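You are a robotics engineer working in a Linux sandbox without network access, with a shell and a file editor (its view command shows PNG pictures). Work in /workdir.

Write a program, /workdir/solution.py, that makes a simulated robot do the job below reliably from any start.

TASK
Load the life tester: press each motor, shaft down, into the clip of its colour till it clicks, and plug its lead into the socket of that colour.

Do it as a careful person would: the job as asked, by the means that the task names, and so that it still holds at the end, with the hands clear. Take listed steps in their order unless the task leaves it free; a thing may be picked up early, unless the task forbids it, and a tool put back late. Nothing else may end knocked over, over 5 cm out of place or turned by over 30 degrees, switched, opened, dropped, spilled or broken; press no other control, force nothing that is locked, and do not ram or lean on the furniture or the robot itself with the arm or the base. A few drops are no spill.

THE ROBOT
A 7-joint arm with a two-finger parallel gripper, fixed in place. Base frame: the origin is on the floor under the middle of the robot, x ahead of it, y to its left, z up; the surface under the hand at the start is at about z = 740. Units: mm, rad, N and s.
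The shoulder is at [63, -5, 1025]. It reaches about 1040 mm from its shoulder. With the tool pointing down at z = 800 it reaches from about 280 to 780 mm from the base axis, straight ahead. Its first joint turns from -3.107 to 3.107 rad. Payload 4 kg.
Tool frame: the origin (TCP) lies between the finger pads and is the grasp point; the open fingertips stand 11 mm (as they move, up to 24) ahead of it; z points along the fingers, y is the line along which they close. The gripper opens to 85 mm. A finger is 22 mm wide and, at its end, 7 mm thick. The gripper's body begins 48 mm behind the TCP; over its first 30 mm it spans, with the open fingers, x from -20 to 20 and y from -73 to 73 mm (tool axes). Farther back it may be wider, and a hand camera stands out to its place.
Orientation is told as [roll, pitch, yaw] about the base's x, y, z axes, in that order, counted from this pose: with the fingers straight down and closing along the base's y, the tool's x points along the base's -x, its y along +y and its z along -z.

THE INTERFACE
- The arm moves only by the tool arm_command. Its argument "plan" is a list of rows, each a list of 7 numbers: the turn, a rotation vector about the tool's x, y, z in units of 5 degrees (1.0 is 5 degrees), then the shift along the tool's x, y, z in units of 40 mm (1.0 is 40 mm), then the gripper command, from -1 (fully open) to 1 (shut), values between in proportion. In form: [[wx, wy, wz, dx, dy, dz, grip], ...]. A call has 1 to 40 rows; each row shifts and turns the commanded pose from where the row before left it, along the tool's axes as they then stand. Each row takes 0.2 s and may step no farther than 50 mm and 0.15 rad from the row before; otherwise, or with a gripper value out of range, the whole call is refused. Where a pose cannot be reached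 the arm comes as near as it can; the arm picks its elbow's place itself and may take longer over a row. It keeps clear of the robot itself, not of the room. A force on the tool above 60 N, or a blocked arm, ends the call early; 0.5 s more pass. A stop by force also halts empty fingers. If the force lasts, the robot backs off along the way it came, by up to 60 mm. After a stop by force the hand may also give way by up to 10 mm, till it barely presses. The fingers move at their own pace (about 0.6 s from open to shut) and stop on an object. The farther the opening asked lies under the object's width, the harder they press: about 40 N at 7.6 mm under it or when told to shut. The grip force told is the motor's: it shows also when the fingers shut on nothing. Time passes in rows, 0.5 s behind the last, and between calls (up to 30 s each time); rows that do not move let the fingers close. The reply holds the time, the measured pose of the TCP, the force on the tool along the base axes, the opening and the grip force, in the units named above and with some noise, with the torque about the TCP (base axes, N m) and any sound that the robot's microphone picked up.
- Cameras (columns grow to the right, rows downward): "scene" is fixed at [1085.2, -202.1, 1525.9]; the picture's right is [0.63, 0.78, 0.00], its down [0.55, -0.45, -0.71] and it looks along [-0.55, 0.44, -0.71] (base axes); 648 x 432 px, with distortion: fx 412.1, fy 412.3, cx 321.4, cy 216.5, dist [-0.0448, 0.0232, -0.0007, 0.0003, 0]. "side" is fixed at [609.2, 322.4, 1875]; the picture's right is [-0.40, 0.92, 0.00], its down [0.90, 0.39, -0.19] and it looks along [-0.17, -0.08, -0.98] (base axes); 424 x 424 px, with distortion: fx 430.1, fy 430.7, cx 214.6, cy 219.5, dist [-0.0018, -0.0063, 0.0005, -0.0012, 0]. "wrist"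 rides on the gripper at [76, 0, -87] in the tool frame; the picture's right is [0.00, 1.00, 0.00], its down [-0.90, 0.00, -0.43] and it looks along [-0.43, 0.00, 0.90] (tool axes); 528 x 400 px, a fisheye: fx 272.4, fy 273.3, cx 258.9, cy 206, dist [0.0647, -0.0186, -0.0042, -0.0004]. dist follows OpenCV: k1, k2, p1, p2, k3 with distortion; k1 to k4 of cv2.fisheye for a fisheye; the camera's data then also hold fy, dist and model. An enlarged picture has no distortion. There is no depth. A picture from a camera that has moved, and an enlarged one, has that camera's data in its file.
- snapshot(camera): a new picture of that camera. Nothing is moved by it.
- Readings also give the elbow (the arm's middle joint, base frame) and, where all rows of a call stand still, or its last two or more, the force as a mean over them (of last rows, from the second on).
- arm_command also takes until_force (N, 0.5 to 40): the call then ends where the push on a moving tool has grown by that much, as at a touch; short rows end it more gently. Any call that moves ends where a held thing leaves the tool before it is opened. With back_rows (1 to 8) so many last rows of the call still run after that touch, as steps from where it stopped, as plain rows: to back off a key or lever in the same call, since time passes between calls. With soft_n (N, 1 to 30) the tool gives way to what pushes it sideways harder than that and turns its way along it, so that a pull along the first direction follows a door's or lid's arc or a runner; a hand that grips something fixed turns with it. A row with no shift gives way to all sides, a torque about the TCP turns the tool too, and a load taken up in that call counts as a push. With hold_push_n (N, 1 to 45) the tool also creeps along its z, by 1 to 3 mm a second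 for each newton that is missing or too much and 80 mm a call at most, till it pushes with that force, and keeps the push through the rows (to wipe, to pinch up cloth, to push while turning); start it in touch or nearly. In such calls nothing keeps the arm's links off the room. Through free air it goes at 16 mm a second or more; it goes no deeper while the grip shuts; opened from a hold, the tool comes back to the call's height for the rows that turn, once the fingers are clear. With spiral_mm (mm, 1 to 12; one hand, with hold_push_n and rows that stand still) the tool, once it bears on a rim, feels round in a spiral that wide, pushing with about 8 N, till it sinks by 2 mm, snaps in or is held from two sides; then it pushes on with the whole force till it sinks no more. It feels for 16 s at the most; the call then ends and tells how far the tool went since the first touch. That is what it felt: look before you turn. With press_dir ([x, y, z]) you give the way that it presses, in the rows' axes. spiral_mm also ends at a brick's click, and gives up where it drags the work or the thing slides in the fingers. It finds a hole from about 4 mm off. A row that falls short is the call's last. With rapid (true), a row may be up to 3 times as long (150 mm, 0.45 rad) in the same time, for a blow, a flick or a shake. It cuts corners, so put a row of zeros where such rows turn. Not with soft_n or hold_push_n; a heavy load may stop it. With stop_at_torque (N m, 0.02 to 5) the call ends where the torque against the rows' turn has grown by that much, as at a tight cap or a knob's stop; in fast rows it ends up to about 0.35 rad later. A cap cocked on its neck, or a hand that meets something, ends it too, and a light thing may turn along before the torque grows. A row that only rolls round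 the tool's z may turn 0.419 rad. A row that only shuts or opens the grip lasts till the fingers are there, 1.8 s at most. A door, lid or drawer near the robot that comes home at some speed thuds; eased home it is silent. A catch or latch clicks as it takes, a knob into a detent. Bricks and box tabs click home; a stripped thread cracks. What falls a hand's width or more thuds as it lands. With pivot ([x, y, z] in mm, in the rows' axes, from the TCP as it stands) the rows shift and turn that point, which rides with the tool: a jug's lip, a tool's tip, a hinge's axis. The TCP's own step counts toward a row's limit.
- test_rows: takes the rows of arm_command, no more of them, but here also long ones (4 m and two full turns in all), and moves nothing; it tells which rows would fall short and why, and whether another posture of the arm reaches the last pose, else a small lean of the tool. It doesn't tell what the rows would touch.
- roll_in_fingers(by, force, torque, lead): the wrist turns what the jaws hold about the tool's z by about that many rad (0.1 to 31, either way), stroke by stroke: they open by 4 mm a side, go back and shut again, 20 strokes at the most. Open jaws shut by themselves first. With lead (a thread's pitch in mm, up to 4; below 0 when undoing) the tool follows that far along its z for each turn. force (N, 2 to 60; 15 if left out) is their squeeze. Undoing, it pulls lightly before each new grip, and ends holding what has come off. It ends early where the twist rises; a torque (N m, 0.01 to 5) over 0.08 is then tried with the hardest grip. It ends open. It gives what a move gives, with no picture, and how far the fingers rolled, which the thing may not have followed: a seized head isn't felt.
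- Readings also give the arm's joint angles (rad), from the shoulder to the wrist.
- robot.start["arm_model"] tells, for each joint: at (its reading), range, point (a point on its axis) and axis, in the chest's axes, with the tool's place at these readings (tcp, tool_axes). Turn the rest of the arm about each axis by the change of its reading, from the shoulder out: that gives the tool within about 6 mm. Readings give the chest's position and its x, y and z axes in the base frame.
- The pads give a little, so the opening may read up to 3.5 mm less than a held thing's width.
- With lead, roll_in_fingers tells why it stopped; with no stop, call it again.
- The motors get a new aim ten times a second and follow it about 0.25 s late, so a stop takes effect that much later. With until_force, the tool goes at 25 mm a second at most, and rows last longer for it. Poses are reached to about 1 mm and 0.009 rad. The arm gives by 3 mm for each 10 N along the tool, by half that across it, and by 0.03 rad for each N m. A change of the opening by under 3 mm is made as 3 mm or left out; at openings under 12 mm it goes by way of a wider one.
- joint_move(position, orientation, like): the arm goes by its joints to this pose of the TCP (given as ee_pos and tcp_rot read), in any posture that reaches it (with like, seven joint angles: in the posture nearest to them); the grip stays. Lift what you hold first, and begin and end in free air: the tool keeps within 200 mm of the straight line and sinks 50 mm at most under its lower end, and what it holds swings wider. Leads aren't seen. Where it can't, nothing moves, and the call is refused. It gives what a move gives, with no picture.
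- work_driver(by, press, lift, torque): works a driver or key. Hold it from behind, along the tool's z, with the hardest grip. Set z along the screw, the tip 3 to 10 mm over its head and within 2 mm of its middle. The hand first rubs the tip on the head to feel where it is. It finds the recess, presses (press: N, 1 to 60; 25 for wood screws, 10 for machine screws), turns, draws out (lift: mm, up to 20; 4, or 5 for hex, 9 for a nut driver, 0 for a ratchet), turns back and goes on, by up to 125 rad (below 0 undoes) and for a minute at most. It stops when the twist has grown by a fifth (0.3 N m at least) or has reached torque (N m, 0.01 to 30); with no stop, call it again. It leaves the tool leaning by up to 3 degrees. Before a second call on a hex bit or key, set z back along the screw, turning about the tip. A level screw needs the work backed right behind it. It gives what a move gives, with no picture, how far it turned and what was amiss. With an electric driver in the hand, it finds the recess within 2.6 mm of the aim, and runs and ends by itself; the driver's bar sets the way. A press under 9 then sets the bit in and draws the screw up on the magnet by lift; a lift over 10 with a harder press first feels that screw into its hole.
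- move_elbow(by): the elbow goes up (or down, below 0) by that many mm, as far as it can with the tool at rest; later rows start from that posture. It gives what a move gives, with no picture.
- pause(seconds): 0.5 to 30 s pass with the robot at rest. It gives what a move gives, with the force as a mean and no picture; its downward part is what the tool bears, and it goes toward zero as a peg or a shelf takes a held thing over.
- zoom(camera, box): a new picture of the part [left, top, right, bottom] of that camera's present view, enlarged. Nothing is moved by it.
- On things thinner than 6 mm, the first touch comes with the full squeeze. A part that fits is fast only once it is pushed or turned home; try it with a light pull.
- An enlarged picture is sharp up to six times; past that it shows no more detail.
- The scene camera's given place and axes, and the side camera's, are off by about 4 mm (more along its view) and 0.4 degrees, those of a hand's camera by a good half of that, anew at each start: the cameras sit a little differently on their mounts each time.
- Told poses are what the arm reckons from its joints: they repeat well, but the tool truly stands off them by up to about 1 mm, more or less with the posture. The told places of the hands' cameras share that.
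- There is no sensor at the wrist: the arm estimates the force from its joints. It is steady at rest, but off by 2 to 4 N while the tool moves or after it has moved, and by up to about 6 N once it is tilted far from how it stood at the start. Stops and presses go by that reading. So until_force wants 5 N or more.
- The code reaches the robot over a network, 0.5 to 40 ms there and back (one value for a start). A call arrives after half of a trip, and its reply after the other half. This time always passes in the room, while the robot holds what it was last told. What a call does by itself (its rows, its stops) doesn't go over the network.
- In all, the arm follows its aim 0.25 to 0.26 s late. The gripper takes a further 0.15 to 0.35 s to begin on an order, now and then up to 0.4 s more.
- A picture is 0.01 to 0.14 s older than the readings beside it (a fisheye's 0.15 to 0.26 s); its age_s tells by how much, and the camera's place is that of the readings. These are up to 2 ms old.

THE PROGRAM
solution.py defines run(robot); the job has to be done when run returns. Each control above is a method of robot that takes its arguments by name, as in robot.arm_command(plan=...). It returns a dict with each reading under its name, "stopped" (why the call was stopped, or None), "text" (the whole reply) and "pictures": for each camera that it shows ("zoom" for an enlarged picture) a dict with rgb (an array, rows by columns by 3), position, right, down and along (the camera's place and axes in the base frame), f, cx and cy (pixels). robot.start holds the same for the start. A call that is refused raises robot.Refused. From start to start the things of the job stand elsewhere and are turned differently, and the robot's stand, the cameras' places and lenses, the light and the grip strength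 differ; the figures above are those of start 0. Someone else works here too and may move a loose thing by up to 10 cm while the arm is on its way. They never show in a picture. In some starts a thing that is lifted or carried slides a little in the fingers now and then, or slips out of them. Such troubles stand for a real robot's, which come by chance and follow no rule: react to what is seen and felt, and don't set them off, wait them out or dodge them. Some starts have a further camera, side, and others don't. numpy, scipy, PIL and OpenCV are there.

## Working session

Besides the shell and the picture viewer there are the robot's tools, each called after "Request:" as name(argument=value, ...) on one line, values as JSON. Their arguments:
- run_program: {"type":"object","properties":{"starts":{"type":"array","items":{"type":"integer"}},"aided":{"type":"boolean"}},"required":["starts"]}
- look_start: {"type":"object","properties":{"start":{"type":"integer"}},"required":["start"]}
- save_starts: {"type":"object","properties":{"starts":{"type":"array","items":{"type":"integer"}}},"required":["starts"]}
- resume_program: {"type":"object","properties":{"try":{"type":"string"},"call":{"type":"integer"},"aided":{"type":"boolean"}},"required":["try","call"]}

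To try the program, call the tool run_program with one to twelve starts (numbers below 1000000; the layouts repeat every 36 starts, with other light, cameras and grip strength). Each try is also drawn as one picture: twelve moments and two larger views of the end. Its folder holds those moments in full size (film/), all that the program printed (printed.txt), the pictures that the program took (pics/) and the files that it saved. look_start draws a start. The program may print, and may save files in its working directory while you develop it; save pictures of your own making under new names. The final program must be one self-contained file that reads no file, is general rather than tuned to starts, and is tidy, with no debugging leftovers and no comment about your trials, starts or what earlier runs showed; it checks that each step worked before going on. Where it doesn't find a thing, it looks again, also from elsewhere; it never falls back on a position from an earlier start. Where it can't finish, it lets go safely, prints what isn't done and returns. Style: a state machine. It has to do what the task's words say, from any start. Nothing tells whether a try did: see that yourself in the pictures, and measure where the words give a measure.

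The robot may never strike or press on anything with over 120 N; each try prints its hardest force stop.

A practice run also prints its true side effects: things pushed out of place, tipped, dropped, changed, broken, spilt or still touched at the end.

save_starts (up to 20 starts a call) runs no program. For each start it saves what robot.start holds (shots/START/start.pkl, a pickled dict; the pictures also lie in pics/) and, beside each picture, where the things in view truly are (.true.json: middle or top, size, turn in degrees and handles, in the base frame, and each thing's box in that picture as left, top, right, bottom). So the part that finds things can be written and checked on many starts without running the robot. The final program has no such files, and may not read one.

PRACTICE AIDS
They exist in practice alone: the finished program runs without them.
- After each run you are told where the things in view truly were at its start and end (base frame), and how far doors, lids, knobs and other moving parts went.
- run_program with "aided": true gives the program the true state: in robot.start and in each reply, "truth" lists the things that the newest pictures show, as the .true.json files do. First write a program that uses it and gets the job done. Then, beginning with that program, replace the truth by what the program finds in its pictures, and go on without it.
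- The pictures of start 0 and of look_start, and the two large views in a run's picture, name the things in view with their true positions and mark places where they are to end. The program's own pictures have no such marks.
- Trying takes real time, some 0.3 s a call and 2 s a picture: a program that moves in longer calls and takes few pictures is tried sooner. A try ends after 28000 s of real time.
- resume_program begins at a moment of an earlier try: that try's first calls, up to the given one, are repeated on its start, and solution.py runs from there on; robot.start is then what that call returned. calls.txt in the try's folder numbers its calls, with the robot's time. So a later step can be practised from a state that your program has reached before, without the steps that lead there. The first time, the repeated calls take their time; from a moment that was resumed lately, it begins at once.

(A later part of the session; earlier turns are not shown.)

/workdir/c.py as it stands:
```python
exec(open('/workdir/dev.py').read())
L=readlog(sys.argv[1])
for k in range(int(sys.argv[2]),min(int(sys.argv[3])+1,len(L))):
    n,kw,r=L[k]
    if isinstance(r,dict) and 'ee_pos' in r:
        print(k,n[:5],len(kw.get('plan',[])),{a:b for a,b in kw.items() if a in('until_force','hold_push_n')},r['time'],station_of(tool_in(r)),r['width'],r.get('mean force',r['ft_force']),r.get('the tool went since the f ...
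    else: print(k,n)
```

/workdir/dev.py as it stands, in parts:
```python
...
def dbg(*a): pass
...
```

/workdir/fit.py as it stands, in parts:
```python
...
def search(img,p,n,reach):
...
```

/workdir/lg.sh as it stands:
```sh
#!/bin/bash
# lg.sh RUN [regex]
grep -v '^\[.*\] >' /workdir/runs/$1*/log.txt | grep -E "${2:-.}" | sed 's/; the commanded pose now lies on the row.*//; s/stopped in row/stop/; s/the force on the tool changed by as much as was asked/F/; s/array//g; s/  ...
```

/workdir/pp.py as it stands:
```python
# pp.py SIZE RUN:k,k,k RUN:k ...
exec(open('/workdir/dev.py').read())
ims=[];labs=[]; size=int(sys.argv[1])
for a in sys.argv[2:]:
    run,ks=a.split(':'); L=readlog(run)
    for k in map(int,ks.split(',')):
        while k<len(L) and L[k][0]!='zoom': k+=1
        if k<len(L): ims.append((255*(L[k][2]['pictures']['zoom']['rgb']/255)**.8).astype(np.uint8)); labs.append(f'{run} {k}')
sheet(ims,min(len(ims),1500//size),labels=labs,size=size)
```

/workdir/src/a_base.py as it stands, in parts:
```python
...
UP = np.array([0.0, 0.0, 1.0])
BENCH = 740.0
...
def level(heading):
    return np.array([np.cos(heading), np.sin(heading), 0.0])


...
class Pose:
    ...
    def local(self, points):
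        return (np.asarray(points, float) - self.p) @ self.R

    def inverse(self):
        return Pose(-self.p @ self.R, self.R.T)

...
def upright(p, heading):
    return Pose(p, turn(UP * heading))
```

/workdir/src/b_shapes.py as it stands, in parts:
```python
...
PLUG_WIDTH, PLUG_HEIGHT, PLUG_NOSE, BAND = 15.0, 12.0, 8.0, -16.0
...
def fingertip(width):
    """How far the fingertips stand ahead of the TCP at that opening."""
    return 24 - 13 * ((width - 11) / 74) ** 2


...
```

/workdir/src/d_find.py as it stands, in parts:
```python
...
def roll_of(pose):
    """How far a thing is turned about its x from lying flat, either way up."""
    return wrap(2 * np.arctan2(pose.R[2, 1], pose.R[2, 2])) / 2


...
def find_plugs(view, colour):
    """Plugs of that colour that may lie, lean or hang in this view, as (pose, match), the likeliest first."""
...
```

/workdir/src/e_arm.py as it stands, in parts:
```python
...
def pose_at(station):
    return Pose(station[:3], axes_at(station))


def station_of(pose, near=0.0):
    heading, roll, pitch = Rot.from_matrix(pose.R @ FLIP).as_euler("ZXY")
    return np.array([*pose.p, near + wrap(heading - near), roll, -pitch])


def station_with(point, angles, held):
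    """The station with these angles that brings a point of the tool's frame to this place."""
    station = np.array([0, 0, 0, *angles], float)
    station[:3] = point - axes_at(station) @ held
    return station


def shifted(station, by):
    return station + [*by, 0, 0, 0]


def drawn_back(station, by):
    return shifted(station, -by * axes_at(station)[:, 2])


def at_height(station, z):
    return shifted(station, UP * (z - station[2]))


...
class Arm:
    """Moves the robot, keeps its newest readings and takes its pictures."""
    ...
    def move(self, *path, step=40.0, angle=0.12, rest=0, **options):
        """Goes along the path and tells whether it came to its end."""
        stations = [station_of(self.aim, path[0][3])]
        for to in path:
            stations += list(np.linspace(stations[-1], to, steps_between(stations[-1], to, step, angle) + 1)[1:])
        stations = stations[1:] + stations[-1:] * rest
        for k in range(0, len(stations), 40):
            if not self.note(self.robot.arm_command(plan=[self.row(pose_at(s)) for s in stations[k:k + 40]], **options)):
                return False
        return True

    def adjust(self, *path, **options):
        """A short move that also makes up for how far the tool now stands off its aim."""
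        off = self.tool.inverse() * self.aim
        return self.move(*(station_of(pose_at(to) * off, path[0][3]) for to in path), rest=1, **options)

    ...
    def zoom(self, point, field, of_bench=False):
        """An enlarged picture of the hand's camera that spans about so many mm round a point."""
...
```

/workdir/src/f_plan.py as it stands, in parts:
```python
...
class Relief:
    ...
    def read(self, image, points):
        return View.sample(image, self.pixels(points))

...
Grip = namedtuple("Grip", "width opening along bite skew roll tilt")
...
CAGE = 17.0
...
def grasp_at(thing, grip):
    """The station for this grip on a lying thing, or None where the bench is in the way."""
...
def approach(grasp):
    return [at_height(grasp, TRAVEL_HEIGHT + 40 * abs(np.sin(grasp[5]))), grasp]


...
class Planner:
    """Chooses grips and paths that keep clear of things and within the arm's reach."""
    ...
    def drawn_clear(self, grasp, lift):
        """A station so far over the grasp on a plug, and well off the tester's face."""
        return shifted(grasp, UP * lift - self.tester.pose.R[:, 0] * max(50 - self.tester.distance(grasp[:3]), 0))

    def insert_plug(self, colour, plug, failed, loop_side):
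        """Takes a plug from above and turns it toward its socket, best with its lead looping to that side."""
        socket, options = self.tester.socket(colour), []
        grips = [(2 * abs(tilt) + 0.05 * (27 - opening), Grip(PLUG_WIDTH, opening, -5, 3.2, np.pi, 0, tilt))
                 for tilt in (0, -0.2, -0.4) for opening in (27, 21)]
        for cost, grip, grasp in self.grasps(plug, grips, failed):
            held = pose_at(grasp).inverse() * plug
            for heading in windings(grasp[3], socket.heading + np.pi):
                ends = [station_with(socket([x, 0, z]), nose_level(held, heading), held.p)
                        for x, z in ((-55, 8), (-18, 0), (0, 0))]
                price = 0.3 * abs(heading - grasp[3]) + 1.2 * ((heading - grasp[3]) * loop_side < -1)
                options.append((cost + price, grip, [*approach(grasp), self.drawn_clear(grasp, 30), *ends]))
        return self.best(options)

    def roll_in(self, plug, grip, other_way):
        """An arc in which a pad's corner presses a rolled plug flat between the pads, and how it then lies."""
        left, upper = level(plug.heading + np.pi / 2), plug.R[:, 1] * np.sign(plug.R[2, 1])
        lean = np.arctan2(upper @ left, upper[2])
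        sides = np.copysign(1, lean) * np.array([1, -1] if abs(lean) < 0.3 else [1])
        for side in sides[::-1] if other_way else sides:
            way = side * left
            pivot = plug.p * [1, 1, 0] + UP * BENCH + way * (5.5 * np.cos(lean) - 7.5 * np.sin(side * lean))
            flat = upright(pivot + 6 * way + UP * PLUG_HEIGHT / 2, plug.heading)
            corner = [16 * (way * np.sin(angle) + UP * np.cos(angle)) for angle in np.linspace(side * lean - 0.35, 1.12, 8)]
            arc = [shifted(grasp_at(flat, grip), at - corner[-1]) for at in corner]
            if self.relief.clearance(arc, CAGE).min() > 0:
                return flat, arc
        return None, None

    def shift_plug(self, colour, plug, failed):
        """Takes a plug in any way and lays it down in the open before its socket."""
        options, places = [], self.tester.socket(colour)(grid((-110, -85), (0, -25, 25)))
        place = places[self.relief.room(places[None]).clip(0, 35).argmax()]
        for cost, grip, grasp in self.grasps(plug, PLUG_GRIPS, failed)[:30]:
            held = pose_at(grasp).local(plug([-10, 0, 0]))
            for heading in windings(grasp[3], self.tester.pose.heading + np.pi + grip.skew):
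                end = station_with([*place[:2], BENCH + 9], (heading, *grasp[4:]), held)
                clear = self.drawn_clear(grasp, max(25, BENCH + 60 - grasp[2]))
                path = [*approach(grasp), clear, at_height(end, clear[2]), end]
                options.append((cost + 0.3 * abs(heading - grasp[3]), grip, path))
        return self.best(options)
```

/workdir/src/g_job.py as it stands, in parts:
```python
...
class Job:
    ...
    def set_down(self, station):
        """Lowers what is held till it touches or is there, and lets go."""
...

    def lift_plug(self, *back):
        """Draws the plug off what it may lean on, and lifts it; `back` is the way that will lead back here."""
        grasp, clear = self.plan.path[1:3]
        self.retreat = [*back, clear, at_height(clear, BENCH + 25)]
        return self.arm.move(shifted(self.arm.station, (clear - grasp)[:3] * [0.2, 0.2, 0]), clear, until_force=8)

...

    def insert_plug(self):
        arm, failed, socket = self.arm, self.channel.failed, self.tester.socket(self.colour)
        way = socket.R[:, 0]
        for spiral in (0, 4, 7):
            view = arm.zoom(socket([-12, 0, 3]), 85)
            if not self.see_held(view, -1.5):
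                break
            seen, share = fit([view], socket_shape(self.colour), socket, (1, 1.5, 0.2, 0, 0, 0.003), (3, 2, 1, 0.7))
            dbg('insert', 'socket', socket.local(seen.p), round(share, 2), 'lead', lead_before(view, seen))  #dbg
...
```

View /workdir/runs/028_start5/film.png

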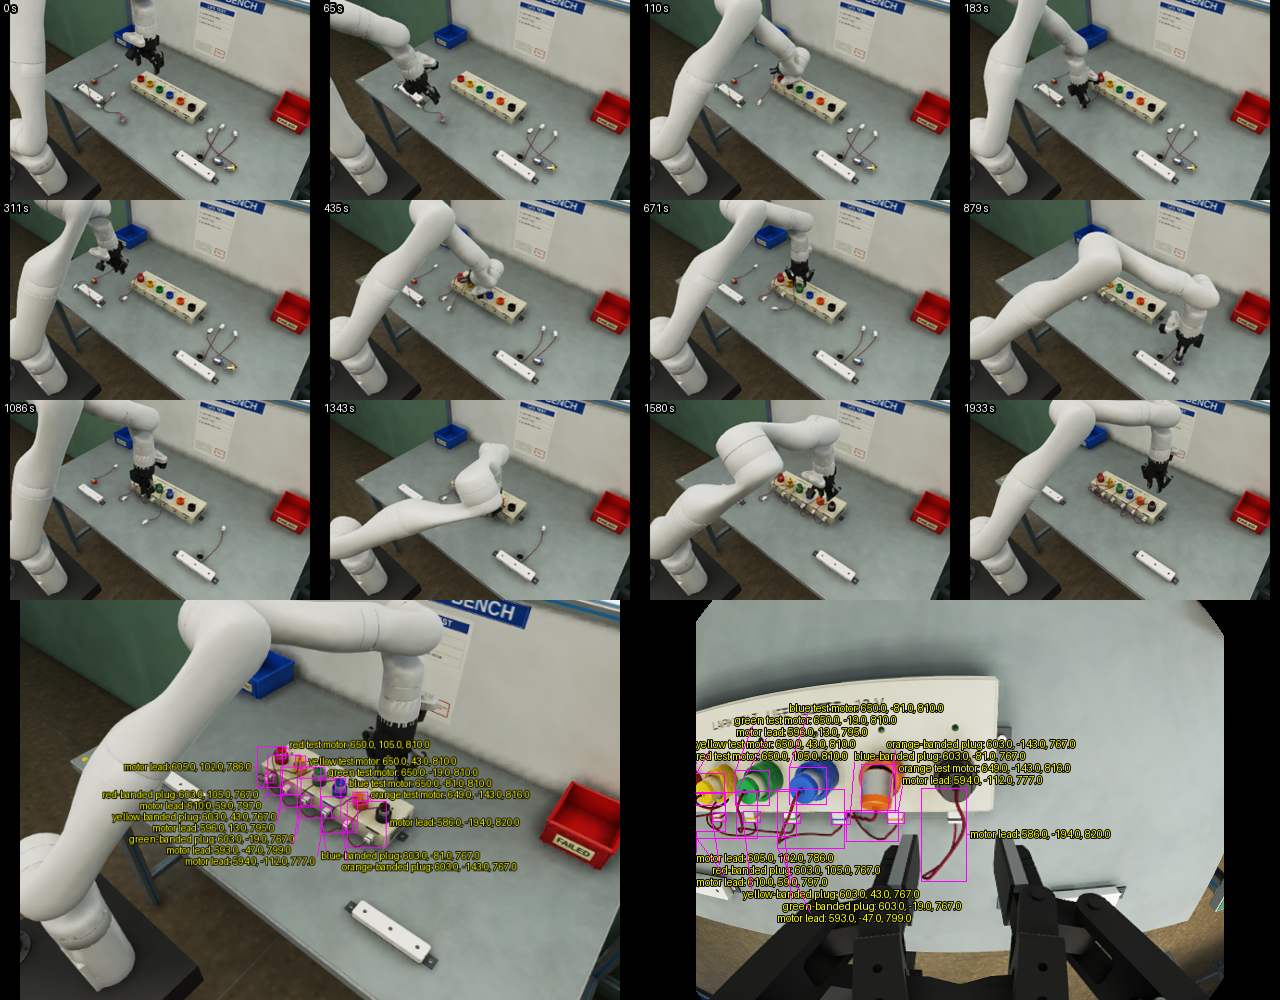

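```bash
cd /workdir && ls -la --time-style=full-iso runs/028_start*/log.txt | cut -c30-; ./lg.sh 028_start5 . 190 | awk -F'[][]' '$2>=72 && $2<=128 || $2>=392 && $2<=425 || $2>=490 && $2<=503 || $2>=765 && $2<=800'
```

```text
6 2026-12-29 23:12:12.532498550 +0000 runs/028_start0/log.txt
2 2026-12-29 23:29:51.976488843 +0000 runs/028_start10/log.txt
5 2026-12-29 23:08:14.655318278 +0000 runs/028_start2/log.txt
7 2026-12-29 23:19:35.397830382 +0000 runs/028_start3/log.txt
8 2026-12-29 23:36:47.075987765 +0000 runs/028_start4/log.txt
6 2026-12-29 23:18:03.290803242 +0000 runs/028_start5/log.txt
[72] plug red (([-168.2, -9.3, -60.4]), -0.29, -1.57) 0.94
[72] plan red 6 1.0 [27. -5. 3.2 3.1 0. 0. ] turn 3.4 lean 0.0
[75] hover [0.2 -2.4 -1. ] 747.7 pitch 0.0 roll 1.57 0.95
[75] roll in True
[77] down [0.3 -0.2 0.4] [-0.3 -0.4 3. ]
[78] width 12.0
[79] SETBACK red missed 26.8
[83] plug red (([-170.5, -22.4, -63. ]), -0.25, 1.56) 0.93
[83] plan red 5 0.1 [27 0 3 0 0 0] turn 0.2 lean 0.0
[86] hover [-1. 0.3 0.6] 747.8 pitch 0.01 roll -1.56 0.95
[88] down [0.6 -0.3 0.3] [-0.3 -0.4 1.9]
[89] width 12.0
[98] plug red (([-164.4, -0.1, -62.8]), -0.27, 1.56) 0.92
[98] plan red 6 1.4 [27. -5. 3.2 3.1 0. -0.2] turn 3.4 lean 0.0
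[101] hover [-0.2 0.3 0.7] 748.0 pitch -0.0 roll 1.57 0.94
[101] roll in True
[103] down [-1. 0. 0.6] [-1.8 -1.6 2.6]
[104] width 15.2
[106] ! out of reach, approached as far as the arm can: row 1 (row 1: joint 7 at its end (1 is at the shoulder); short by 1.0 mm and 0.122 rad)
[107] ! stop 12: the held thing left the tool (=)
[110] SETBACK red dropped 26.8
[114] plug red (([-108.7, 5.6, -62.3]), -2.97, -0.05) 0.94
[114] plan red 6 0.9 [21. -5. 3.2 3.1 0. -0.2] turn -0.2 lean 0.0
[117] hover [-0. -1.5 -1.8] 746.5 pitch -0.01 roll -0.0 0.95
[119] down [-0.4 -0.6 -0.3] [-0.5 0.3 3.2]
[120] width 14.8
[121] ! out of reach, approached as far as the arm can: row 10 (row 10: joint 7 at its end (1 is at the shoulder); short by 0.0 mm and 0.052 rad)
[123] ! stop 4: F
[126] SETBACK red dropped 20.7
[394] plug blue (([-167.4, 17.1, -64.6]), -0.88, 0.01) 0.96
[394] plan blue 6 1.2 [27. -5. 3.2 3.1 0. 0. ] turn 4.0 lean 0.0
[397] hover [-0. 1.1 0.6] 746.5 pitch 0.0 roll -0.0 0.94
[399] down [-0.7 0.2 0.1] [0.6 0.8 1.6]
[400] width 15.2
[402] ! out of reach, approached as far as the arm can: row 3 (row 3: joint 7 at its end (1 is at the shoulder); short by 2.0 mm and 0.07 rad) | heard: pop
[405] ! stop 4: F
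[408] SETBACK blue dropped 26.8
[412] plug blue (([-172.9, 11.3, -62.1]), -0.24, -1.32) 0.92
[412] plan blue 6 1.0 [27. -5. 3.2 3.1 0. 0. ] turn 3.4 lean 0.0
[415] hover [-0.6 -1.9 1.2] 746.3 pitch 0.0 roll -0.0 0.88
[417] down [0.2 -0.4 -0.6] [-0.9 0.9 1.6]
[418] width 14.8
[419] ! out of reach, approached as far as the arm can: row 38 (row 38: joint 7 at its end (1 is at the shoulder); short by 1.0 mm and 0.105 rad)
[423] SETBACK blue dropped 26.8
[490] plug orange (([-181. , -4.9, -64.5]), -0.09, 0.0) 0.95
[490] plan orange 6 1.0 [27. -5. 3.2 3.1 0. 0. ] turn 3.2 lean 0.0
[493] hover [-0.3 0.9 0.1] 746.1 pitch 0.0 roll -0.0 0.96
[495] down [-0.1 0.1 -0.1] [-0.1 1.2 2.3]
[496] width 14.8
[497] ! out of reach, approached as far as the arm can: row 35 (row 35: joint 7 at its end (1 is at the shoulder); short by 1.0 mm and 0.105 rad) | heard: pop
[499] ! stop 4: F
[502] SETBACK orange dropped 26.8
[765] truth [([650.0, -81.0, 810.0], -22.0)] True
[769] seen orange 0.43 0.3 0.67
[772] in clip [-0.8 -0.4 -0.3] 0.47 twist 0.0 (0, 0, 0.0)
[775] width 25.3 [-1.3 -0.1 3.4]
[780] ! stop 13: F
[780] push [648.7 -143. 859.6] [-3.7 -0.5 4.4] False
[791] push [651.7 -143.1 860. ] [-15.5 2.3 51.3] False
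[795] ! stop 2: the held thing left the tool (=)
[795] eased [651.5 -142.3 860.4] [-1.6 -0.2 1.9] False
[798] truth [([649.0, -143.0, 816.0], -31.0)] False
```

```bash
cd /workdir && for s in 0 10 2 3 4 5; do echo $s; grep -c "out of reach" runs/028_start$s/log.txt; grep -c "pop" runs/028_start$s/log.txt; grep -c REFUSED runs/028_start$s/log.txt; done | paste - - - -; grep -h "out of reach" runs/028*/log.txt | sed 's/.*row [0-9]*: //; s/;.*//' | sort | uniq -c
```

```text
0	0	0	1
10	9	6	0
2	4	0	3
3	9	5	0
4	17	5	10
5	7	6	1
      2 joint 5, 7 at its end (1 is at the shoulder)
     10 joint 6, 7 at its end (1 is at the shoulder)
     34 joint 7 at its end (1 is at the shoulder)
```

```bash
cd /workdir && python - <<'E'
s=open('src/e_arm.py').read()
s=s.replace('''        """Goes along the path and tells whether it came to its end."""
        stations = [station_of(self.aim, path[0][3])]
        for to in path:
            stations +=''','''        """Goes along the path, always turning the short way, and tells whether it came to its end."""
        stations = [self.station]
        for to in path:
            to = station_of(pose_at(to), stations[-1][3])
            stations +=''')
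s=s.replace("station_of(pose_at(to) * off, path[0][3]) for to","station_of(pose_at(to) * off) for to")
open('src/e_arm.py','w').write(s)
s=open('src/f_plan.py').read()
s=s.replace('''                options.append((cost + price, grip, [*approach(grasp), self.drawn_clear(grasp, 30), *ends]))''',
'''                clear = self.drawn_clear(grasp, 30)
                options.append((cost + price, grip, [*approach(grasp), clear, (clear + ends[0]) / 2, *ends]))''')
s=s.replace('''                path = [*approach(grasp), clear, at_height(end, clear[2]), end]
''','''                over = at_height(end, clear[2])
                path = [*approach(grasp), clear, (clear + over) / 2, over, end]
''')
open('src/f_plan.py','w').write(s)
s=open('src/g_job.py').read()
a=s.index("    def lift_plug("); b=s.index("    def insert_plug(self):")
s=s[:a]+'''    def swing_plug(self):
        """Draws the plug off what it may lean on, lifts it, and turns it toward the tester."""
        arm, (grasp, clear, half, turned) = self.arm, self.plan.path[1:5]
        self.retreat = [clear, at_height(clear, BENCH + 25)]
        if not arm.move(shifted(arm.station, (clear - grasp)[:3] * [0.2, 0.2, 0]), clear, until_force=8):
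            return False
        self.retreat.insert(0, half)
        return arm.move(half, turned, step=15, rest=1)

    def shift_plug(self):
        if not self.swing_plug():
            return self.dropped
        self.set_down(self.plan.path[5])
        return self.moved_aside

    def carry_plug(self):
        if not self.swing_plug():
            return self.dropped
        self.retreat.insert(0, self.plan.path[4])
        return self.insert_plug if self.arm.move(self.plan.path[5], until_force=8, rest=2) else self.dropped

'''+s[b:]
open('src/g_job.py','w').write(s)
E
grep -h "push \[" runs/028_start5/log.txt | tail -12 | cut -c1-90; ./lg.sh 028_start0 . 170 | grep -B7 SETBACK | cut -c1-150
```

```text
[665]   push [649.  105.1 853.8] [-1.5 -0.5  6.5] False
[675]   push [648.8 105.3 853.6] [-17.6  -3.2  49. ] False
[697]   push [648.4  42.8 853.8] [-3.1 -0.7  7.5] False
[707]   push [648.3  43.2 853.6] [-20.4  -1.9  50.4] False
[729]   push [649.2 -19.1 853.6] [-3.9  0.4  5.7] False
[739]   push [649.  -18.9 853.4] [-18.4   0.7  47.6] False
[761]   push [649.2 -80.2 853.6] [-3.9  1.   6.2] True
[761]   push [649.2 -80.2 853.6] [-3.9  1.   6.2] True
[780]   push [ 648.7 -143.   859.6] [-3.7 -0.5  4.4] False
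[791]   push [ 651.7 -143.1  860. ] [-15.5   2.3  51.3] False
[813]   push [ 648.6 -205.3  853.6] [-10.    4.6  34.6] False
[816]   push [ 648.6 -205.5  853.5] [-16.3   5.7  47.4] False
[74] plug black (([-141.2, -28. , -62.7]), -0.11, 1.57) 0.73
[74] plan black 6 0.9 [27. -5. 3.2 3.1 0. 0. ] turn -3.0 lean 0.0
[77] hover [-1. 0.3 1.7] 748.1 pitch 0.0 roll 1.57 0.87
[77] roll in True
[79] down [-0.6 -0.6 -0.4] [-0.4 0.6 2.4]
[80] width 15.2
[82] ! stop 13: the held thing left the tool (=)
[85] SETBACK black dropped 27.0
--
[154] truth [([667.0, 252.0, 810.0], 51.0)] True
[158] plug orange (([-184.9, -16.6, -64.4]), -0.31, 0.0) 0.96
[158] plan orange 6 0.8 [27. -5. 3.2 3.1 0. 0. ] turn -2.8 lean 0.0
[161] hover [-0.3 -1.4 0.6] 746.8 pitch 0.0 roll -0.0 0.94
[163] down [-0. 0.2 -0.3] [-0.3 0.2 2.1]
[164] width 15.2
[166] ! stop 3: the held thing left the tool (=)
[169] SETBACK orange dropped 27.0
--
[344] motor yellow [688.8 57.1 752.3] (([698.5, 63.4, 752.4]), 0.61)
[344] lead side 0.82 -1.0
[344] plan yellow 5 0.0 [38 25 6 0 0 0] turn 0.0 lean -0.25
[347] hover [-1.7 0.4 0.6] 753.0 pitch -0.02 roll -0.0 0.64
[349] down [-0. -0.4 -0.5] [1.4 -1.1 0.9]
[350] width 24.3
[351] ! stop 1: the held thing left the tool (=)
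[354] SETBACK yellow dropped 38.0
--
[443] motor red [441.6 693.4 752.3] (([444. , 704.5, 752.7]), 0.74)
[443] lead side 1.0 0
[443] plan red 5 1.0 [38. 25. 6. 0. 0. -0.4] turn 0.0 lean 0.65
[446] hover [0.4 1.2 1. ] 753.8 pitch -0.08 roll 0.0 0.61
[448] down [-0.8 -0.2 0.3] [1.4 1.4 3.2]
[449] width 24.3
[450] ! stop 2: the held thing left the tool (=)
[453] SETBACK red dropped 38.0
--
[513] truth [([492.0, 428.0, 810.0], 68.0)] True
[517] plug red (([-134.7, -3.6, -61.3]), -1.35, -1.06) 0.98
[517] plan red 6 0.5 [27. -5. 3.2 3.1 0. 0. ] turn -1.8 lean 0.0
[520] hover [2.3 -0.1 -1.2] 749.7 pitch -0.0 roll -1.13 0.95
[520] roll in True
[522] down [-0.3 0.5 0.1] [-1. -0.2 1.2]
[523] width 12.2
[524] SETBACK red missed 27.0
--
[534] width 12.2
[543] plug red (([-160.6, 14. , -62. ]), -0.56, -1.3) 0.89
[543] plan red 6 1.2 [27. -5. 3.2 3.1 0. -0.2] turn -2.6 lean 0.0
[546] hover [-1.8 0.7 0.6] 749.1 pitch -0.0 roll -1.3 0.93
[546] roll in True
[548] down [0.1 -0. 0.8] [-0.3 -0.4 2.8]
[549] width 12.2
[550] SETBACK red missed 27.0
[554] plug red (([-166.8, 4.5, -62.6]), -0.65, -1.49) 0.95
[554] plan red 5 0.2 [27 0 3 0 0 0] turn 0.6 lean 0.0
[557] hover [-1.4 0. 0.3] 747.9 pitch 0.0 roll -1.56 0.96
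[559] down [-0.1 0.1 -0.4] [0.6 -0.2 1.4]
[560] width 12.2
[565] SETBACK red moved again 27.0
[569] plug red (([-157.3, 6.5, -61.3]), -0.42, 0.93) 0.95
[569] plan red 6 2.1 [27. -5. 3.2 3.1 0. -0.4] turn -2.7 lean 0.0
[572] hover [3.2 -1.6 0.4] 748.1 pitch -0.01 roll -1.55 0.89
[572] roll in True
[574] down [-0.5 0.3 -1. ] [-1. 0.1 1.5]
[575] width 12.2
[576] SETBACK red missed 27.0
[580] plug red (([-158.7, 24.3, -62.9]), -0.59, -1.51) 0.88
[580] plan red 5 0.2 [27 0 3 0 0 0] turn 0.6 lean 0.0
[583] hover [-1.7 0.9 0.9] 748.5 pitch -0.0 roll -1.52 0.94
[585] down [0.9 0.2 0.2] [0.2 2.1 2.6]
[586] width 12.5
[591] SETBACK red moved again 27.0
```

```bash
cd /workdir && cat > rolls.py <<'E'
import re,glob,sys
for f in sorted(sum((glob.glob(f'runs/{r}*/log.txt') for r in sys.argv[1:]),[])):
    T=[l for l in open(f).read().split('\n') if '] >' not in l]
    out=[]
    for i,l in enumerate(T):
        if 'roll in' in l:
            h=T[i-1]; w=next((x for x in T[i:i+5] if 'width' in x),'width -')
            pl=next(x for x in T[i::-1] if ' plan ' in x)
            out.append(f"{l.split()[0]}{pl.split()[2][:3]} r{re.search(r'roll (\S+)',h)[1]} z{float(re.search(r'] (7\S+) pitch',h)[1])-740:.1f} {'' if 'True' in l else 'NOROOM'}w{w.split()[-1]}")
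    print(f.split('/')[1],'; '.join(out))
E
python rolls.py 028
```

```text
028_start0 [77]bla r1.57 z8.1 w15.2; [92]bla r1.57 z8.1 w15.2; [421]yel r1.57 z8.1 w14.8; [520]red r-1.13 z9.7 w12.2; [546]red r-1.3 z9.1 w12.2; [572]red r-1.55 z8.1 w12.2; [598]red r1.57 z8.0 w14.8
028_start10 [94]bla r1.57 z8.0 w15.2; [564]yel r1.57 z8.8 w15.6
028_start2 [86]red r-1.57 z7.3 w15.3; [169]yel r0.95 z8.4 w15.3
028_start3 [178]ora r-0.3 z7.9 w15.3; [434]yel r1.57 z8.5 w15.3; [607]blu r1.57 z8.2 w12.0; [633]blu r1.57 z8.1 w12.0
028_start4 [123]bla r0.25 z8.3 w15.2; [141]bla r0.26 z8.0 w15.2; [416]gre r0.36 z8.5 w14.8; [619]bla r0.25 z8.0 w14.8; [638]bla r0.26 z8.4 w15.2; [656]bla r0.28 z8.5 w15.2; [775]bla r0.28 z8.4 w15.2; [808]bla r0.3 z8.4 w14.8
028_start5 [75]red r1.57 z7.7 w12.0; [101]red r1.57 z8.0 w15.2; [275]gre r1.24 z9.0 w12.0; [572]bla r-1.57 z8.0 w12.0; [598]bla r1.57 z8.0 w15.6
```

```bash
cd /workdir && python pp.py 370 028_start0:520,534,546,557,572,583,594 028_start5:75,86,101 028_start0:77 && python c.py 028_start0 520 524
```

```text
520 zoom
521 arm_c 4 {} 1211.0 [406.6  317.9  795.7   -0.56   0.    -0.01] 17.5 [-0.3, 0.2, 1.5]   
522 arm_c 25 {'until_force': 22} 1216.6 [412.8  329.9  766.9   -0.56  -0.     0.  ] 17.5 [-1.0, -0.2, 1.2]   
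523 arm_c 1 {} 1217.7 [412.8  329.9  766.9   -0.56  -0.     0.  ] 12.2 [-0.92, -0.34, 1.33]   
524 arm_c 1 {} 1219.0 [412.8  329.9  766.9   -0.56  -0.     0.  ] 27.0 [-0.89, -0.31, 1.28]   
```

View /workdir/tmp/a.png

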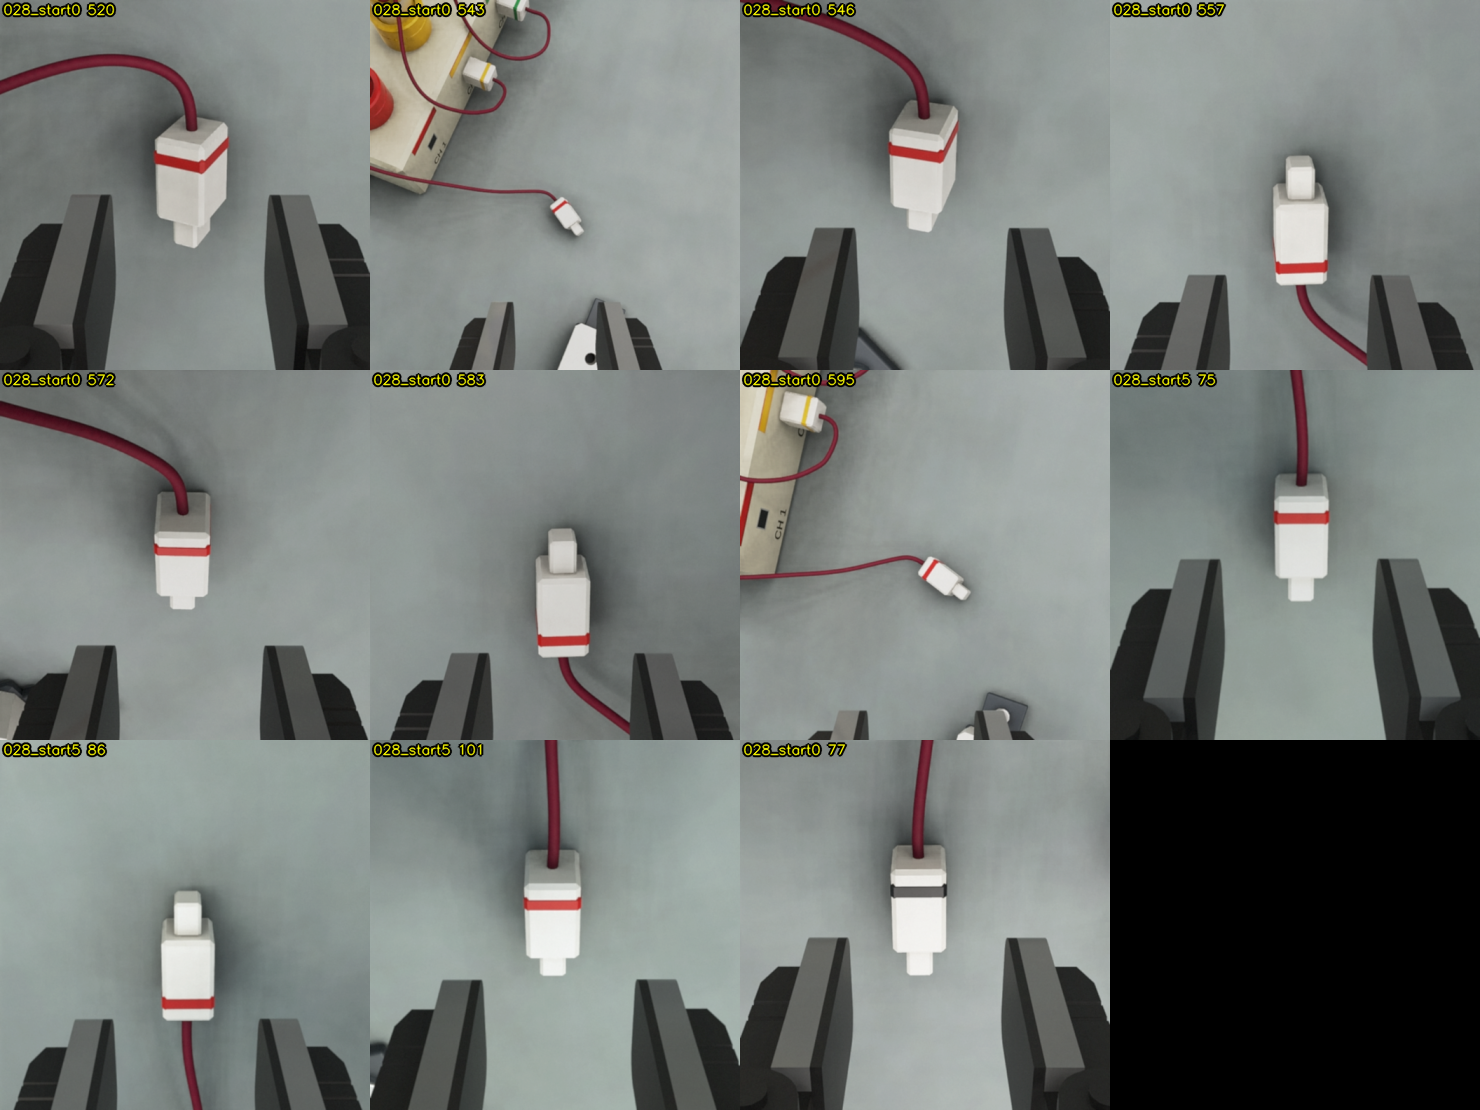

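```bash
cd /workdir && cat mkex.py; ls ex*.py tmp/ex* 2>/dev/null; python c.py 028_start5 73 79; python c.py 028_start5 101 104; sed -n 74,80p runs/028_start5/calls.txt | cut -c1-100
```

```text
# mkex.py EX.py RUN COLOUR [extra python]
exec(open('/workdir/dev.py').read())
L=readlog(sys.argv[2]); st=L[0][2]; w=st['pictures']['wrist']; WR={k:np.asarray(w[k]).tolist() for k in ('f','fy','cx','cy','dist','model')}
T=tool_in(st); cam=camera_place(View(w,T(CAMERA)),T)
z=[r['pictures']['zoom'] for n,kw,r in L if n=='zoom'][:8]
s=''.join(open(f).read() for f in sorted(glob.glob('src/[a-f]_*.py')))+f'\nWR={WR!r}\nCAM={cam.tolist()}\nTINT=np.array({np.median([tint_of(p) for p in z],0).tolist()})\nCOL={sys.argv[3]!r}\n'+' '.join(sys.argv[4:])+'\n'+open(sys.argv[1]).read()+open('src/z_log.py').read()
open('solution.py','w').write(s)
ex1.py
ex2.py
ex3.py
ex4.py
ex5.py
ex6.py
ex7.py
ex8.py
ex9.py
73 joint 0 {} 172.3 [496.5   91.5  931.    -0.29  -0.     0.04] 36.5 [-1.9, 0.3, 0.5]   
74 arm_c 5 {} 173.9 [496.5   91.4  813.1   -0.29  -0.     0.03] 27.2 [-1.14, -0.31, 2.09]   
75 zoom
76 arm_c 5 {} 177.5 [498.9   97.7  795.1   -0.29   0.     0.  ] 17.3 [0.4, -0.7, 2.2]   
77 arm_c 26 {'until_force': 22} 183.2 [493.6   79.   767.2   -0.29  -0.    -0.  ] 17.3 [-0.3, -0.4, 3.0]   
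78 arm_c 1 {} 184.8 [493.6   79.   767.2   -0.29  -0.    -0.  ] 12.0 [-0.32, -0.4, 3.05]   
79 arm_c 1 {} 185.9 [493.6   79.   767.2   -0.29  -0.    -0.  ] 26.8 [-0.35, -0.41, 3.01]   
101 zoom
102 arm_c 4 {} 251.3 [503.4   92.6  795.5   -0.27  -0.    -0.2 ] 16.7 [0.2, -0.9, 2.8]   
103 arm_c 25 {'until_force': 22} 256.8 [507.1  111.4  768.1   -0.27   0.    -0.2 ] 16.7 [-1.8, -1.6, 2.6]   
104 arm_c 1 {} 258.0 [507.2  111.3  768.2   -0.27   0.    -0.2 ] 15.2 [-1.81, -1.6, 2.78]   
74 173.9 s arm_command
75 173.9 s zoom
76 177.5 s arm_command
77 183.2 s arm_command
78 184.8 s arm_command
79 185.9 s arm_command
80 192.9 s arm_command
```

```bash
cd /workdir && cat ex9.py | head -40
```

```text
def run(robot):
    robot.start['pictures']={'wrist':dict(rgb=np.zeros((400,528,3),np.uint8),position=[0,0,0],right=[1,0,0],down=[0,1,0],along=[0,0,1],**WR)}
    A=Arm(robot); A.camera=np.array(CAM); A.opening=27; A.tints=[TINT]
    hover=A.station; last=[A.tool.p*[1,1,0]+UP*746]
    def see():
        v=A.zoom(last[0],130)
        f=find_plugs(v,COL)
        dbg([(q.p,round(q.heading,2),round(roll_of(q),2),round(m,2)) for q,m in f]); last[0]=f[0][0].p
        return f[0][0]
    for how,sign in (('corner',1),('corner',-1)):
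        plug=see()
        if abs(roll_of(plug))<0.3:
            robot.pause(seconds=5); plug=see()
            break
        mid=plug([-10,0,0]); side=sign*level(plug.heading+np.pi/2)
        base=np.array([*mid[:2],BENCH]); h=plug.heading+np.pi
        pts=[base+side*(5+6.3+16*np.sin(a))+UP*(16*np.cos(a)-4) for a in np.linspace(-0.35,0.9,9)]
        arc=[station_with(p,(h,0,0),[0,0,fingertip(0)]) for p in pts]
        A.opening=0
        A.move(shifted(arc[0],UP*15),rest=4)
        A.adjust(arc[0],until_force=14); dbg(how,A.tool.p-arc[0][:3],A.force)
        A.zoom(base,60)
        for k in (2,4,6,8):
            A.move(*arc[k-1:k+1],step=2); dbg('  tip z',round(A.tool.p[2]-fingertip(0)-BENCH,1),'lag',round((A.tool.p-arc[k][:3])@side,1),'F',round(A.force@side,1),A.force[2])
            A.zoom(base,60)
        A.move(shifted(A.station,UP*25),step=5)
        A.opening=36
        A.move(at_height(shifted(A.station,-8*side),hover[2]),rest=3)
    see()
```

```bash
cd /workdir && cat > ex10.py <<'E'
def run(robot):
    robot.start['pictures']={'wrist':dict(rgb=np.zeros((400,528,3),np.uint8),position=[0,0,0],right=[1,0,0],down=[0,1,0],along=[0,0,1],**WR)}
    A=Arm(robot); A.camera=np.array(CAM); A.opening=27; A.tints=[TINT]
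    class R:
        def clearance(s,*a): return np.ones(3)
    P=Planner(A.joints,None,R())
    hover=A.station; last=[A.tool.p*[1,1,0]+UP*746]
    def see():
        v=A.zoom(last[0],100)
        f=find_plugs(v,COL)
        dbg([(q.p,round(q.heading,2),round(roll_of(q),2),round(m,2)) for q,m in f]); last[0]=f[0][0].p
        return f[0][0]
    plug=see()
    grip=Grip(PLUG_WIDTH,27,-5,3.2,np.pi,0,0)
    flat,arc=P.roll_in(plug,grip,0)
    A.opening=CAGE
    A.adjust(shifted(arc[0],UP*20),step=6)
    off=A.tool.inverse()*A.aim
    for k in range(8):
        A.move(station_of(pose_at(arc[k])*off),step=2,rest=1)
        dbg(k,'tip z',round(A.tool.p[2]+-fingertip(CAGE)-BENCH,1),A.tool.p-arc[k][:3],A.force)
        A.zoom(flat([-10,0,0]),45)
    A.grip(0); dbg(A.width); A.zoom(flat([-10,0,0]),45)
E
python mkex.py ex10.py 028_start5 red
```

```text
(no output)
```

Request:
resume_program(try="028_start5", call=74, aided=true)

```text
start 5: the program ran to its end; ended at 191 s after 20 calls; force stops 0; side effects: lt red plug is still touched; picture: runs/029_start5/film.png
truly, at the start (base frame, mm): motor lead middle [445.0, 115.0, 744.0]; red test motor middle [421.0, 9.0, 752.0], turned -41.0 degrees; red-banded plug middle [518.0, 177.0, 746.0], turned -67.0 degrees; motor lead middle [564.0, -406.0, 745.0]; yellow test motor middle [518.0, -471.0, 752.0], turned -138.0 degrees; yellow-banded plug middle [632.0, -322.0, 746.0], turned -93.0 degrees; motor lead middle [444.0, 281.0, 762.0]; green test motor middle [423.0, 364.0, 754.0], turned 148.0 degrees; green-banded plug middle [413.0, 165.0, 748.0], turned -87.0 degrees; motor lead middle [573.0, -422.0, 744.0]; blue test motor middle [518.0, -418.0, 752.0], turned 15.0 degrees; blue-banded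 plug middle [687.0, -414.0, 746.0], turned -60.0 degrees; motor lead middle [569.0, 331.0, 745.0]; orange test motor middle [519.0, 330.0, 752.0], turned -10.0 degrees; orange-banded plug middle [687.0, 337.0, 746.0], turned -77.0 degrees; motor lead middle [563.0, -362.0, 744.0]
truly, at the end (base frame, mm): motor lead middle [588.0, 80.0, 784.0]; red test motor middle [650.0, 105.0, 810.0], turned 17.0 degrees; red-banded plug middle [486.0, 81.0, 748.0], turned 150.0 degrees; motor lead middle [564.0, -406.0, 745.0]; yellow test motor middle [518.0, -471.0, 752.0], turned -138.0 degrees; yellow-banded plug middle [632.0, -322.0, 746.0], turned -93.0 degrees; motor lead middle [444.0, 281.0, 762.0]; green test motor middle [423.0, 364.0, 754.0], turned 148.0 degrees; green-banded plug middle [413.0, 165.0, 748.0], turned -87.0 degrees; motor lead middle [573.0, -422.0, 744.0]; blue test motor middle [518.0, -418.0, 752.0], turned 15.0 degrees; blue-banded plug middle [687.0, -414.0, 746.0], turned -60.0 degrees; motor lead middle [569.0, 331.0, 745.0]; orange test motor middle [519.0, 330.0, 752.0], turned -10.0 degrees; orange-banded plug middle [687.0, 337.0, 746.0], turned -77.0 degrees; motor lead middle [563.0, -362.0, 744.0]
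calls 21 setbacks []
```

```bash
cd /workdir && cat runs/029_start5/log.txt; python pp.py 300 029_start5:1,4,6,8,10,12,14,16,18,20
```

```text
[1] [(array([481.4,  94.9, 747.8]), 2.85, 1.57, 0.95)]
[3] 0 tip z 14.9 [-0.4 -0.1  4. ] [-2.3 -0.1 10.1]
[5] 1 tip z 14.9 [-0.2  0.9  3.2] [-2.7  0.9  8.9]
[7] 2 tip z 14.8 [-0.4 -0.6  2.9] [-3.  -1.2  8. ]
[9] 3 tip z 11.0 [ 0.  -0.5 -0.3] [-1.1 -0.2  3.1]
[11] 4 tip z 10.1 [-0.3 -0.4  0.1] [-0.4  0.4  3.3]
[13] 5 tip z 8.7 [-0.   0.   0.6] [0.  0.6 2.7]
[15] 6 tip z 6.4 [-0.1 -0.2  0.7] [-1.1  0.7  2.9]
[17] 7 tip z 3.2 [0.1 0.  0.3] [-2.1  0.8  3. ]
[19] 12.0
```

View /workdir/tmp/a.png

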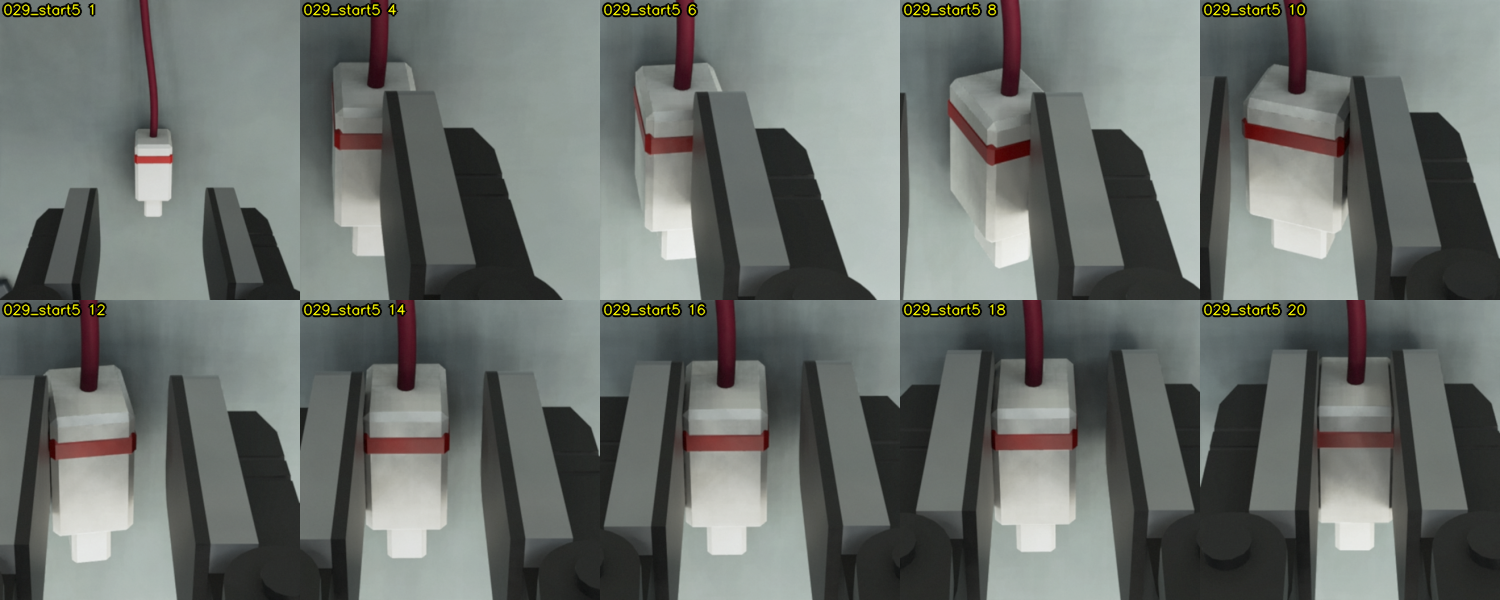

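```bash
cd /workdir && python - <<'E'
s=open('src/f_plan.py').read()
a=s.index("    def roll_in("); b=s.index("    def shift_plug(")
s=s[:a]+'''    def roll_in(self, plug, grip, other_way):
        """A stroke in which one pad presses on a rolled plug and wipes it flat between the pads, and how it then lies."""
        left, upper = level(plug.heading + np.pi / 2), plug.R[:, 1] * np.sign(plug.R[2, 1])
        lean = np.arctan2(upper @ left, upper[2])
        sides = np.copysign(1, lean) * np.array([1, -1] if abs(lean) < 0.3 else [1])
        for side in sides[::-1] if other_way else sides:
            flat = upright([*(plug.p + 4.5 * side * left)[:2], BENCH + PLUG_HEIGHT / 2], plug.heading)
            end = grasp_at(flat, grip)
            stroke = [shifted(end, left * (7.5 * np.sin(lean) - 13 * side)), end]
            if self.relief.clearance(stroke, CAGE).min() > 0:
                return flat, stroke
        return None, None

'''+s[b:]
open('src/f_plan.py','w').write(s)
E
cat > ex10.py <<'E'
def run(robot):
    robot.start['pictures']={'wrist':dict(rgb=np.zeros((400,528,3),np.uint8),position=[0,0,0],right=[1,0,0],down=[0,1,0],along=[0,0,1],**WR)}
    A=Arm(robot); A.camera=np.array(CAM); A.opening=27; A.tints=[TINT]
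    class R:
        def clearance(s,*a): return np.ones(3)
    P=Planner(A.joints,None,R())
    hover=A.station; last=[A.tool.p*[1,1,0]+UP*746]
    def see():
        A.move(at_height(A.station,hover[2]),rest=3)
        v=A.zoom(last[0],120)
        f=find_plugs(v,COL); last[0]=f[0][0].p
        return f[0][0]
    n=0
    for trial in range(12):
        plug=see()
        grip=Grip(PLUG_WIDTH,27,-5,3.2,np.pi,0,(0,0,-0.2,-0.4)[n//2%4])
        if abs(roll_of(plug))<0.5:
            s=(1,-1)[trial//2%2]
            g=grasp_at(plug,grip._replace(tilt=0)); A.adjust(shifted(g,UP*20)); A.adjust(g); A.grip(0)
            held=A.tool.local(plug.p)
            up=station_with(plug.p+UP*10,(g[3],s*1.0,0),held)
            A.move(shifted(g,UP*25),station_with(plug.p+UP*25,(g[3],s*0.9,0),held)); A.move(shifted(A.station,-UP*22),step=5,until_force=8); A.grip(27)
            A.move(drawn_back(A.station,30)); A.move(at_height(g,hover[2]))
            dbg('tipped',round(roll_of(plug),2)); continue
        flat,st=P.roll_in(plug,grip,n%2); n+=1
        A.opening=CAGE
        A.adjust(shifted(st[0],UP*20),step=6)
        off=A.tool.inverse()*A.aim
        A.move(station_of(pose_at(st[0])*off),step=3,rest=1); f=A.force.copy()
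        A.move(station_of(pose_at(st[1])*off),step=0.7,rest=1)
        d=A.tool.p-st[1][:3]; f2=A.force.copy()
        A.grip(0); A.zoom(flat([-10,0,0]),45)
        dbg('roll',round(roll_of(plug),2),'tilt',grip.tilt,'F',f,d,f2,'width',A.width)
        A.grip(27)
E
python mkex.py ex10.py 028_start5 red
```

```text
(no output)
```

Request:
resume_program(try="028_start5", call=74, aided=true)

```text
start 5: the program ran to its end; ended at 395 s after 98 calls; force stops 0; side effects: lt red plug is still touched; picture: runs/030_start5/film.png
truly, at the start (base frame, mm): motor lead middle [445.0, 115.0, 744.0]; red test motor middle [421.0, 9.0, 752.0], turned -41.0 degrees; red-banded plug middle [518.0, 177.0, 746.0], turned -67.0 degrees; motor lead middle [564.0, -406.0, 745.0]; yellow test motor middle [518.0, -471.0, 752.0], turned -138.0 degrees; yellow-banded plug middle [632.0, -322.0, 746.0], turned -93.0 degrees; motor lead middle [444.0, 281.0, 762.0]; green test motor middle [423.0, 364.0, 754.0], turned 148.0 degrees; green-banded plug middle [413.0, 165.0, 748.0], turned -87.0 degrees; motor lead middle [573.0, -422.0, 744.0]; blue test motor middle [518.0, -418.0, 752.0], turned 15.0 degrees; blue-banded plug middle [687.0, -414.0, 746.0], turned -60.0 degrees; motor lead middle [569.0, 331.0, 745.0]; orange test motor middle [519.0, 330.0, 752.0], turned -10.0 degrees; orange-banded plug middle [687.0, 337.0, 746.0], turned -77.0 degrees; motor lead middle [563.0, -362.0, 744.0]
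truly, at the end (base frame, mm): motor lead middle [589.0, 79.0, 784.0]; red test motor middle [650.0, 105.0, 810.0], turned 17.0 degrees; red-banded plug middle [486.0, 72.0, 747.0], turned -109.0 degrees; motor lead middle [564.0, -406.0, 745.0]; yellow test motor middle [518.0, -471.0, 752.0], turned -138.0 degrees; yellow-banded plug middle [632.0, -322.0, 746.0], turned -93.0 degrees; motor lead middle [444.0, 281.0, 762.0]; green test motor middle [423.0, 364.0, 754.0], turned 148.0 degrees; green-banded plug middle [413.0, 165.0, 748.0], turned -87.0 degrees; motor lead middle [573.0, -422.0, 744.0]; blue test motor middle [518.0, -418.0, 752.0], turned 15.0 degrees; blue-banded plug middle [687.0, -414.0, 746.0], turned -60.0 degrees; motor lead middle [569.0, 331.0, 745.0]; orange test motor middle [519.0, 330.0, 752.0], turned -10.0 degrees; orange-banded plug middle [687.0, 337.0, 746.0], turned -77.0 degrees; motor lead middle [563.0, -362.0, 744.0]
calls 99 setbacks []
```

```bash
cd /workdir && cat runs/030_start5/log.txt | cut -c1-150
```

```text
[7] roll -1.57 tilt 0 F [-4.5  6.  20.4] [-0.4  0.6 -0.5] [-0.8 -0.5  2.5] width 14.8
[15]   ! stopped in row 5: the force on the tool changed by as much as was asked; the commanded pose now lies on the row's line, as far along as the t
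[18] tipped -0.14
[25] roll -1.52 tilt 0 F [-5.8 -1.2 26.4] [ 2.   3.6 10.7] [-3.7  3.4 24.1] width 0.0
[33] roll 1.57 tilt 0 F [-5.7  0.3 23.8] [0.7 0.3 3.2] [0.1 2.3 7.4] width 20.3
[41] roll 1.57 tilt 0 F [-4.3  7.2 23.3] [ 0.1 -1.2  3.3] [-1.6 -1.8  8.9] width 19.9
[49] roll 1.57 tilt -0.2 F [-3.2 -1.2 25.5] [ 1.7 -0.8  3.4] [-0.1  0.7 10.4] width 19.6
[57] roll -1.57 tilt -0.2 F [-2.9 -1.5 21.9] [ 1.8 -0.4  3. ] [-1.8  0.2  8. ] width 19.6
[65] roll 1.57 tilt -0.4 F [ 1.9 -3.7 21.4] [-0.4  0.9  0.1] [-1.3 -2.3  1.6] width 15.2
[73] roll 1.56 tilt -0.4 F [ 0.8 -0.8 19. ] [ 1.6 -1.3  2.8] [-0.8 -2.8  7.2] width 20.7
[80]   ! stopped in row 1: the held thing left the tool (=)
[81] roll 1.56 tilt 0 F [-7.3 -0.7 26.9] [ 0.9 -0.7  4.3] [-1.2 -0.4 10.9] width 15.6
[89] roll -1.57 tilt 0 F [-6.2 -0.6 25.2] [0.4 0.1 3.1] [-2.1  1.5  7.4] width 20.3
[97] roll -1.56 tilt 0 F [-7.6  4.4 23.4] [ 1.1 -0.8  3.5] [-0.6 -2.   9.7] width 19.6
```

```bash
cd /workdir && python pp.py 250 030_start5:7,19,25,26,33,34,41,49,57,65,73,81
```

```text
(no output)
```

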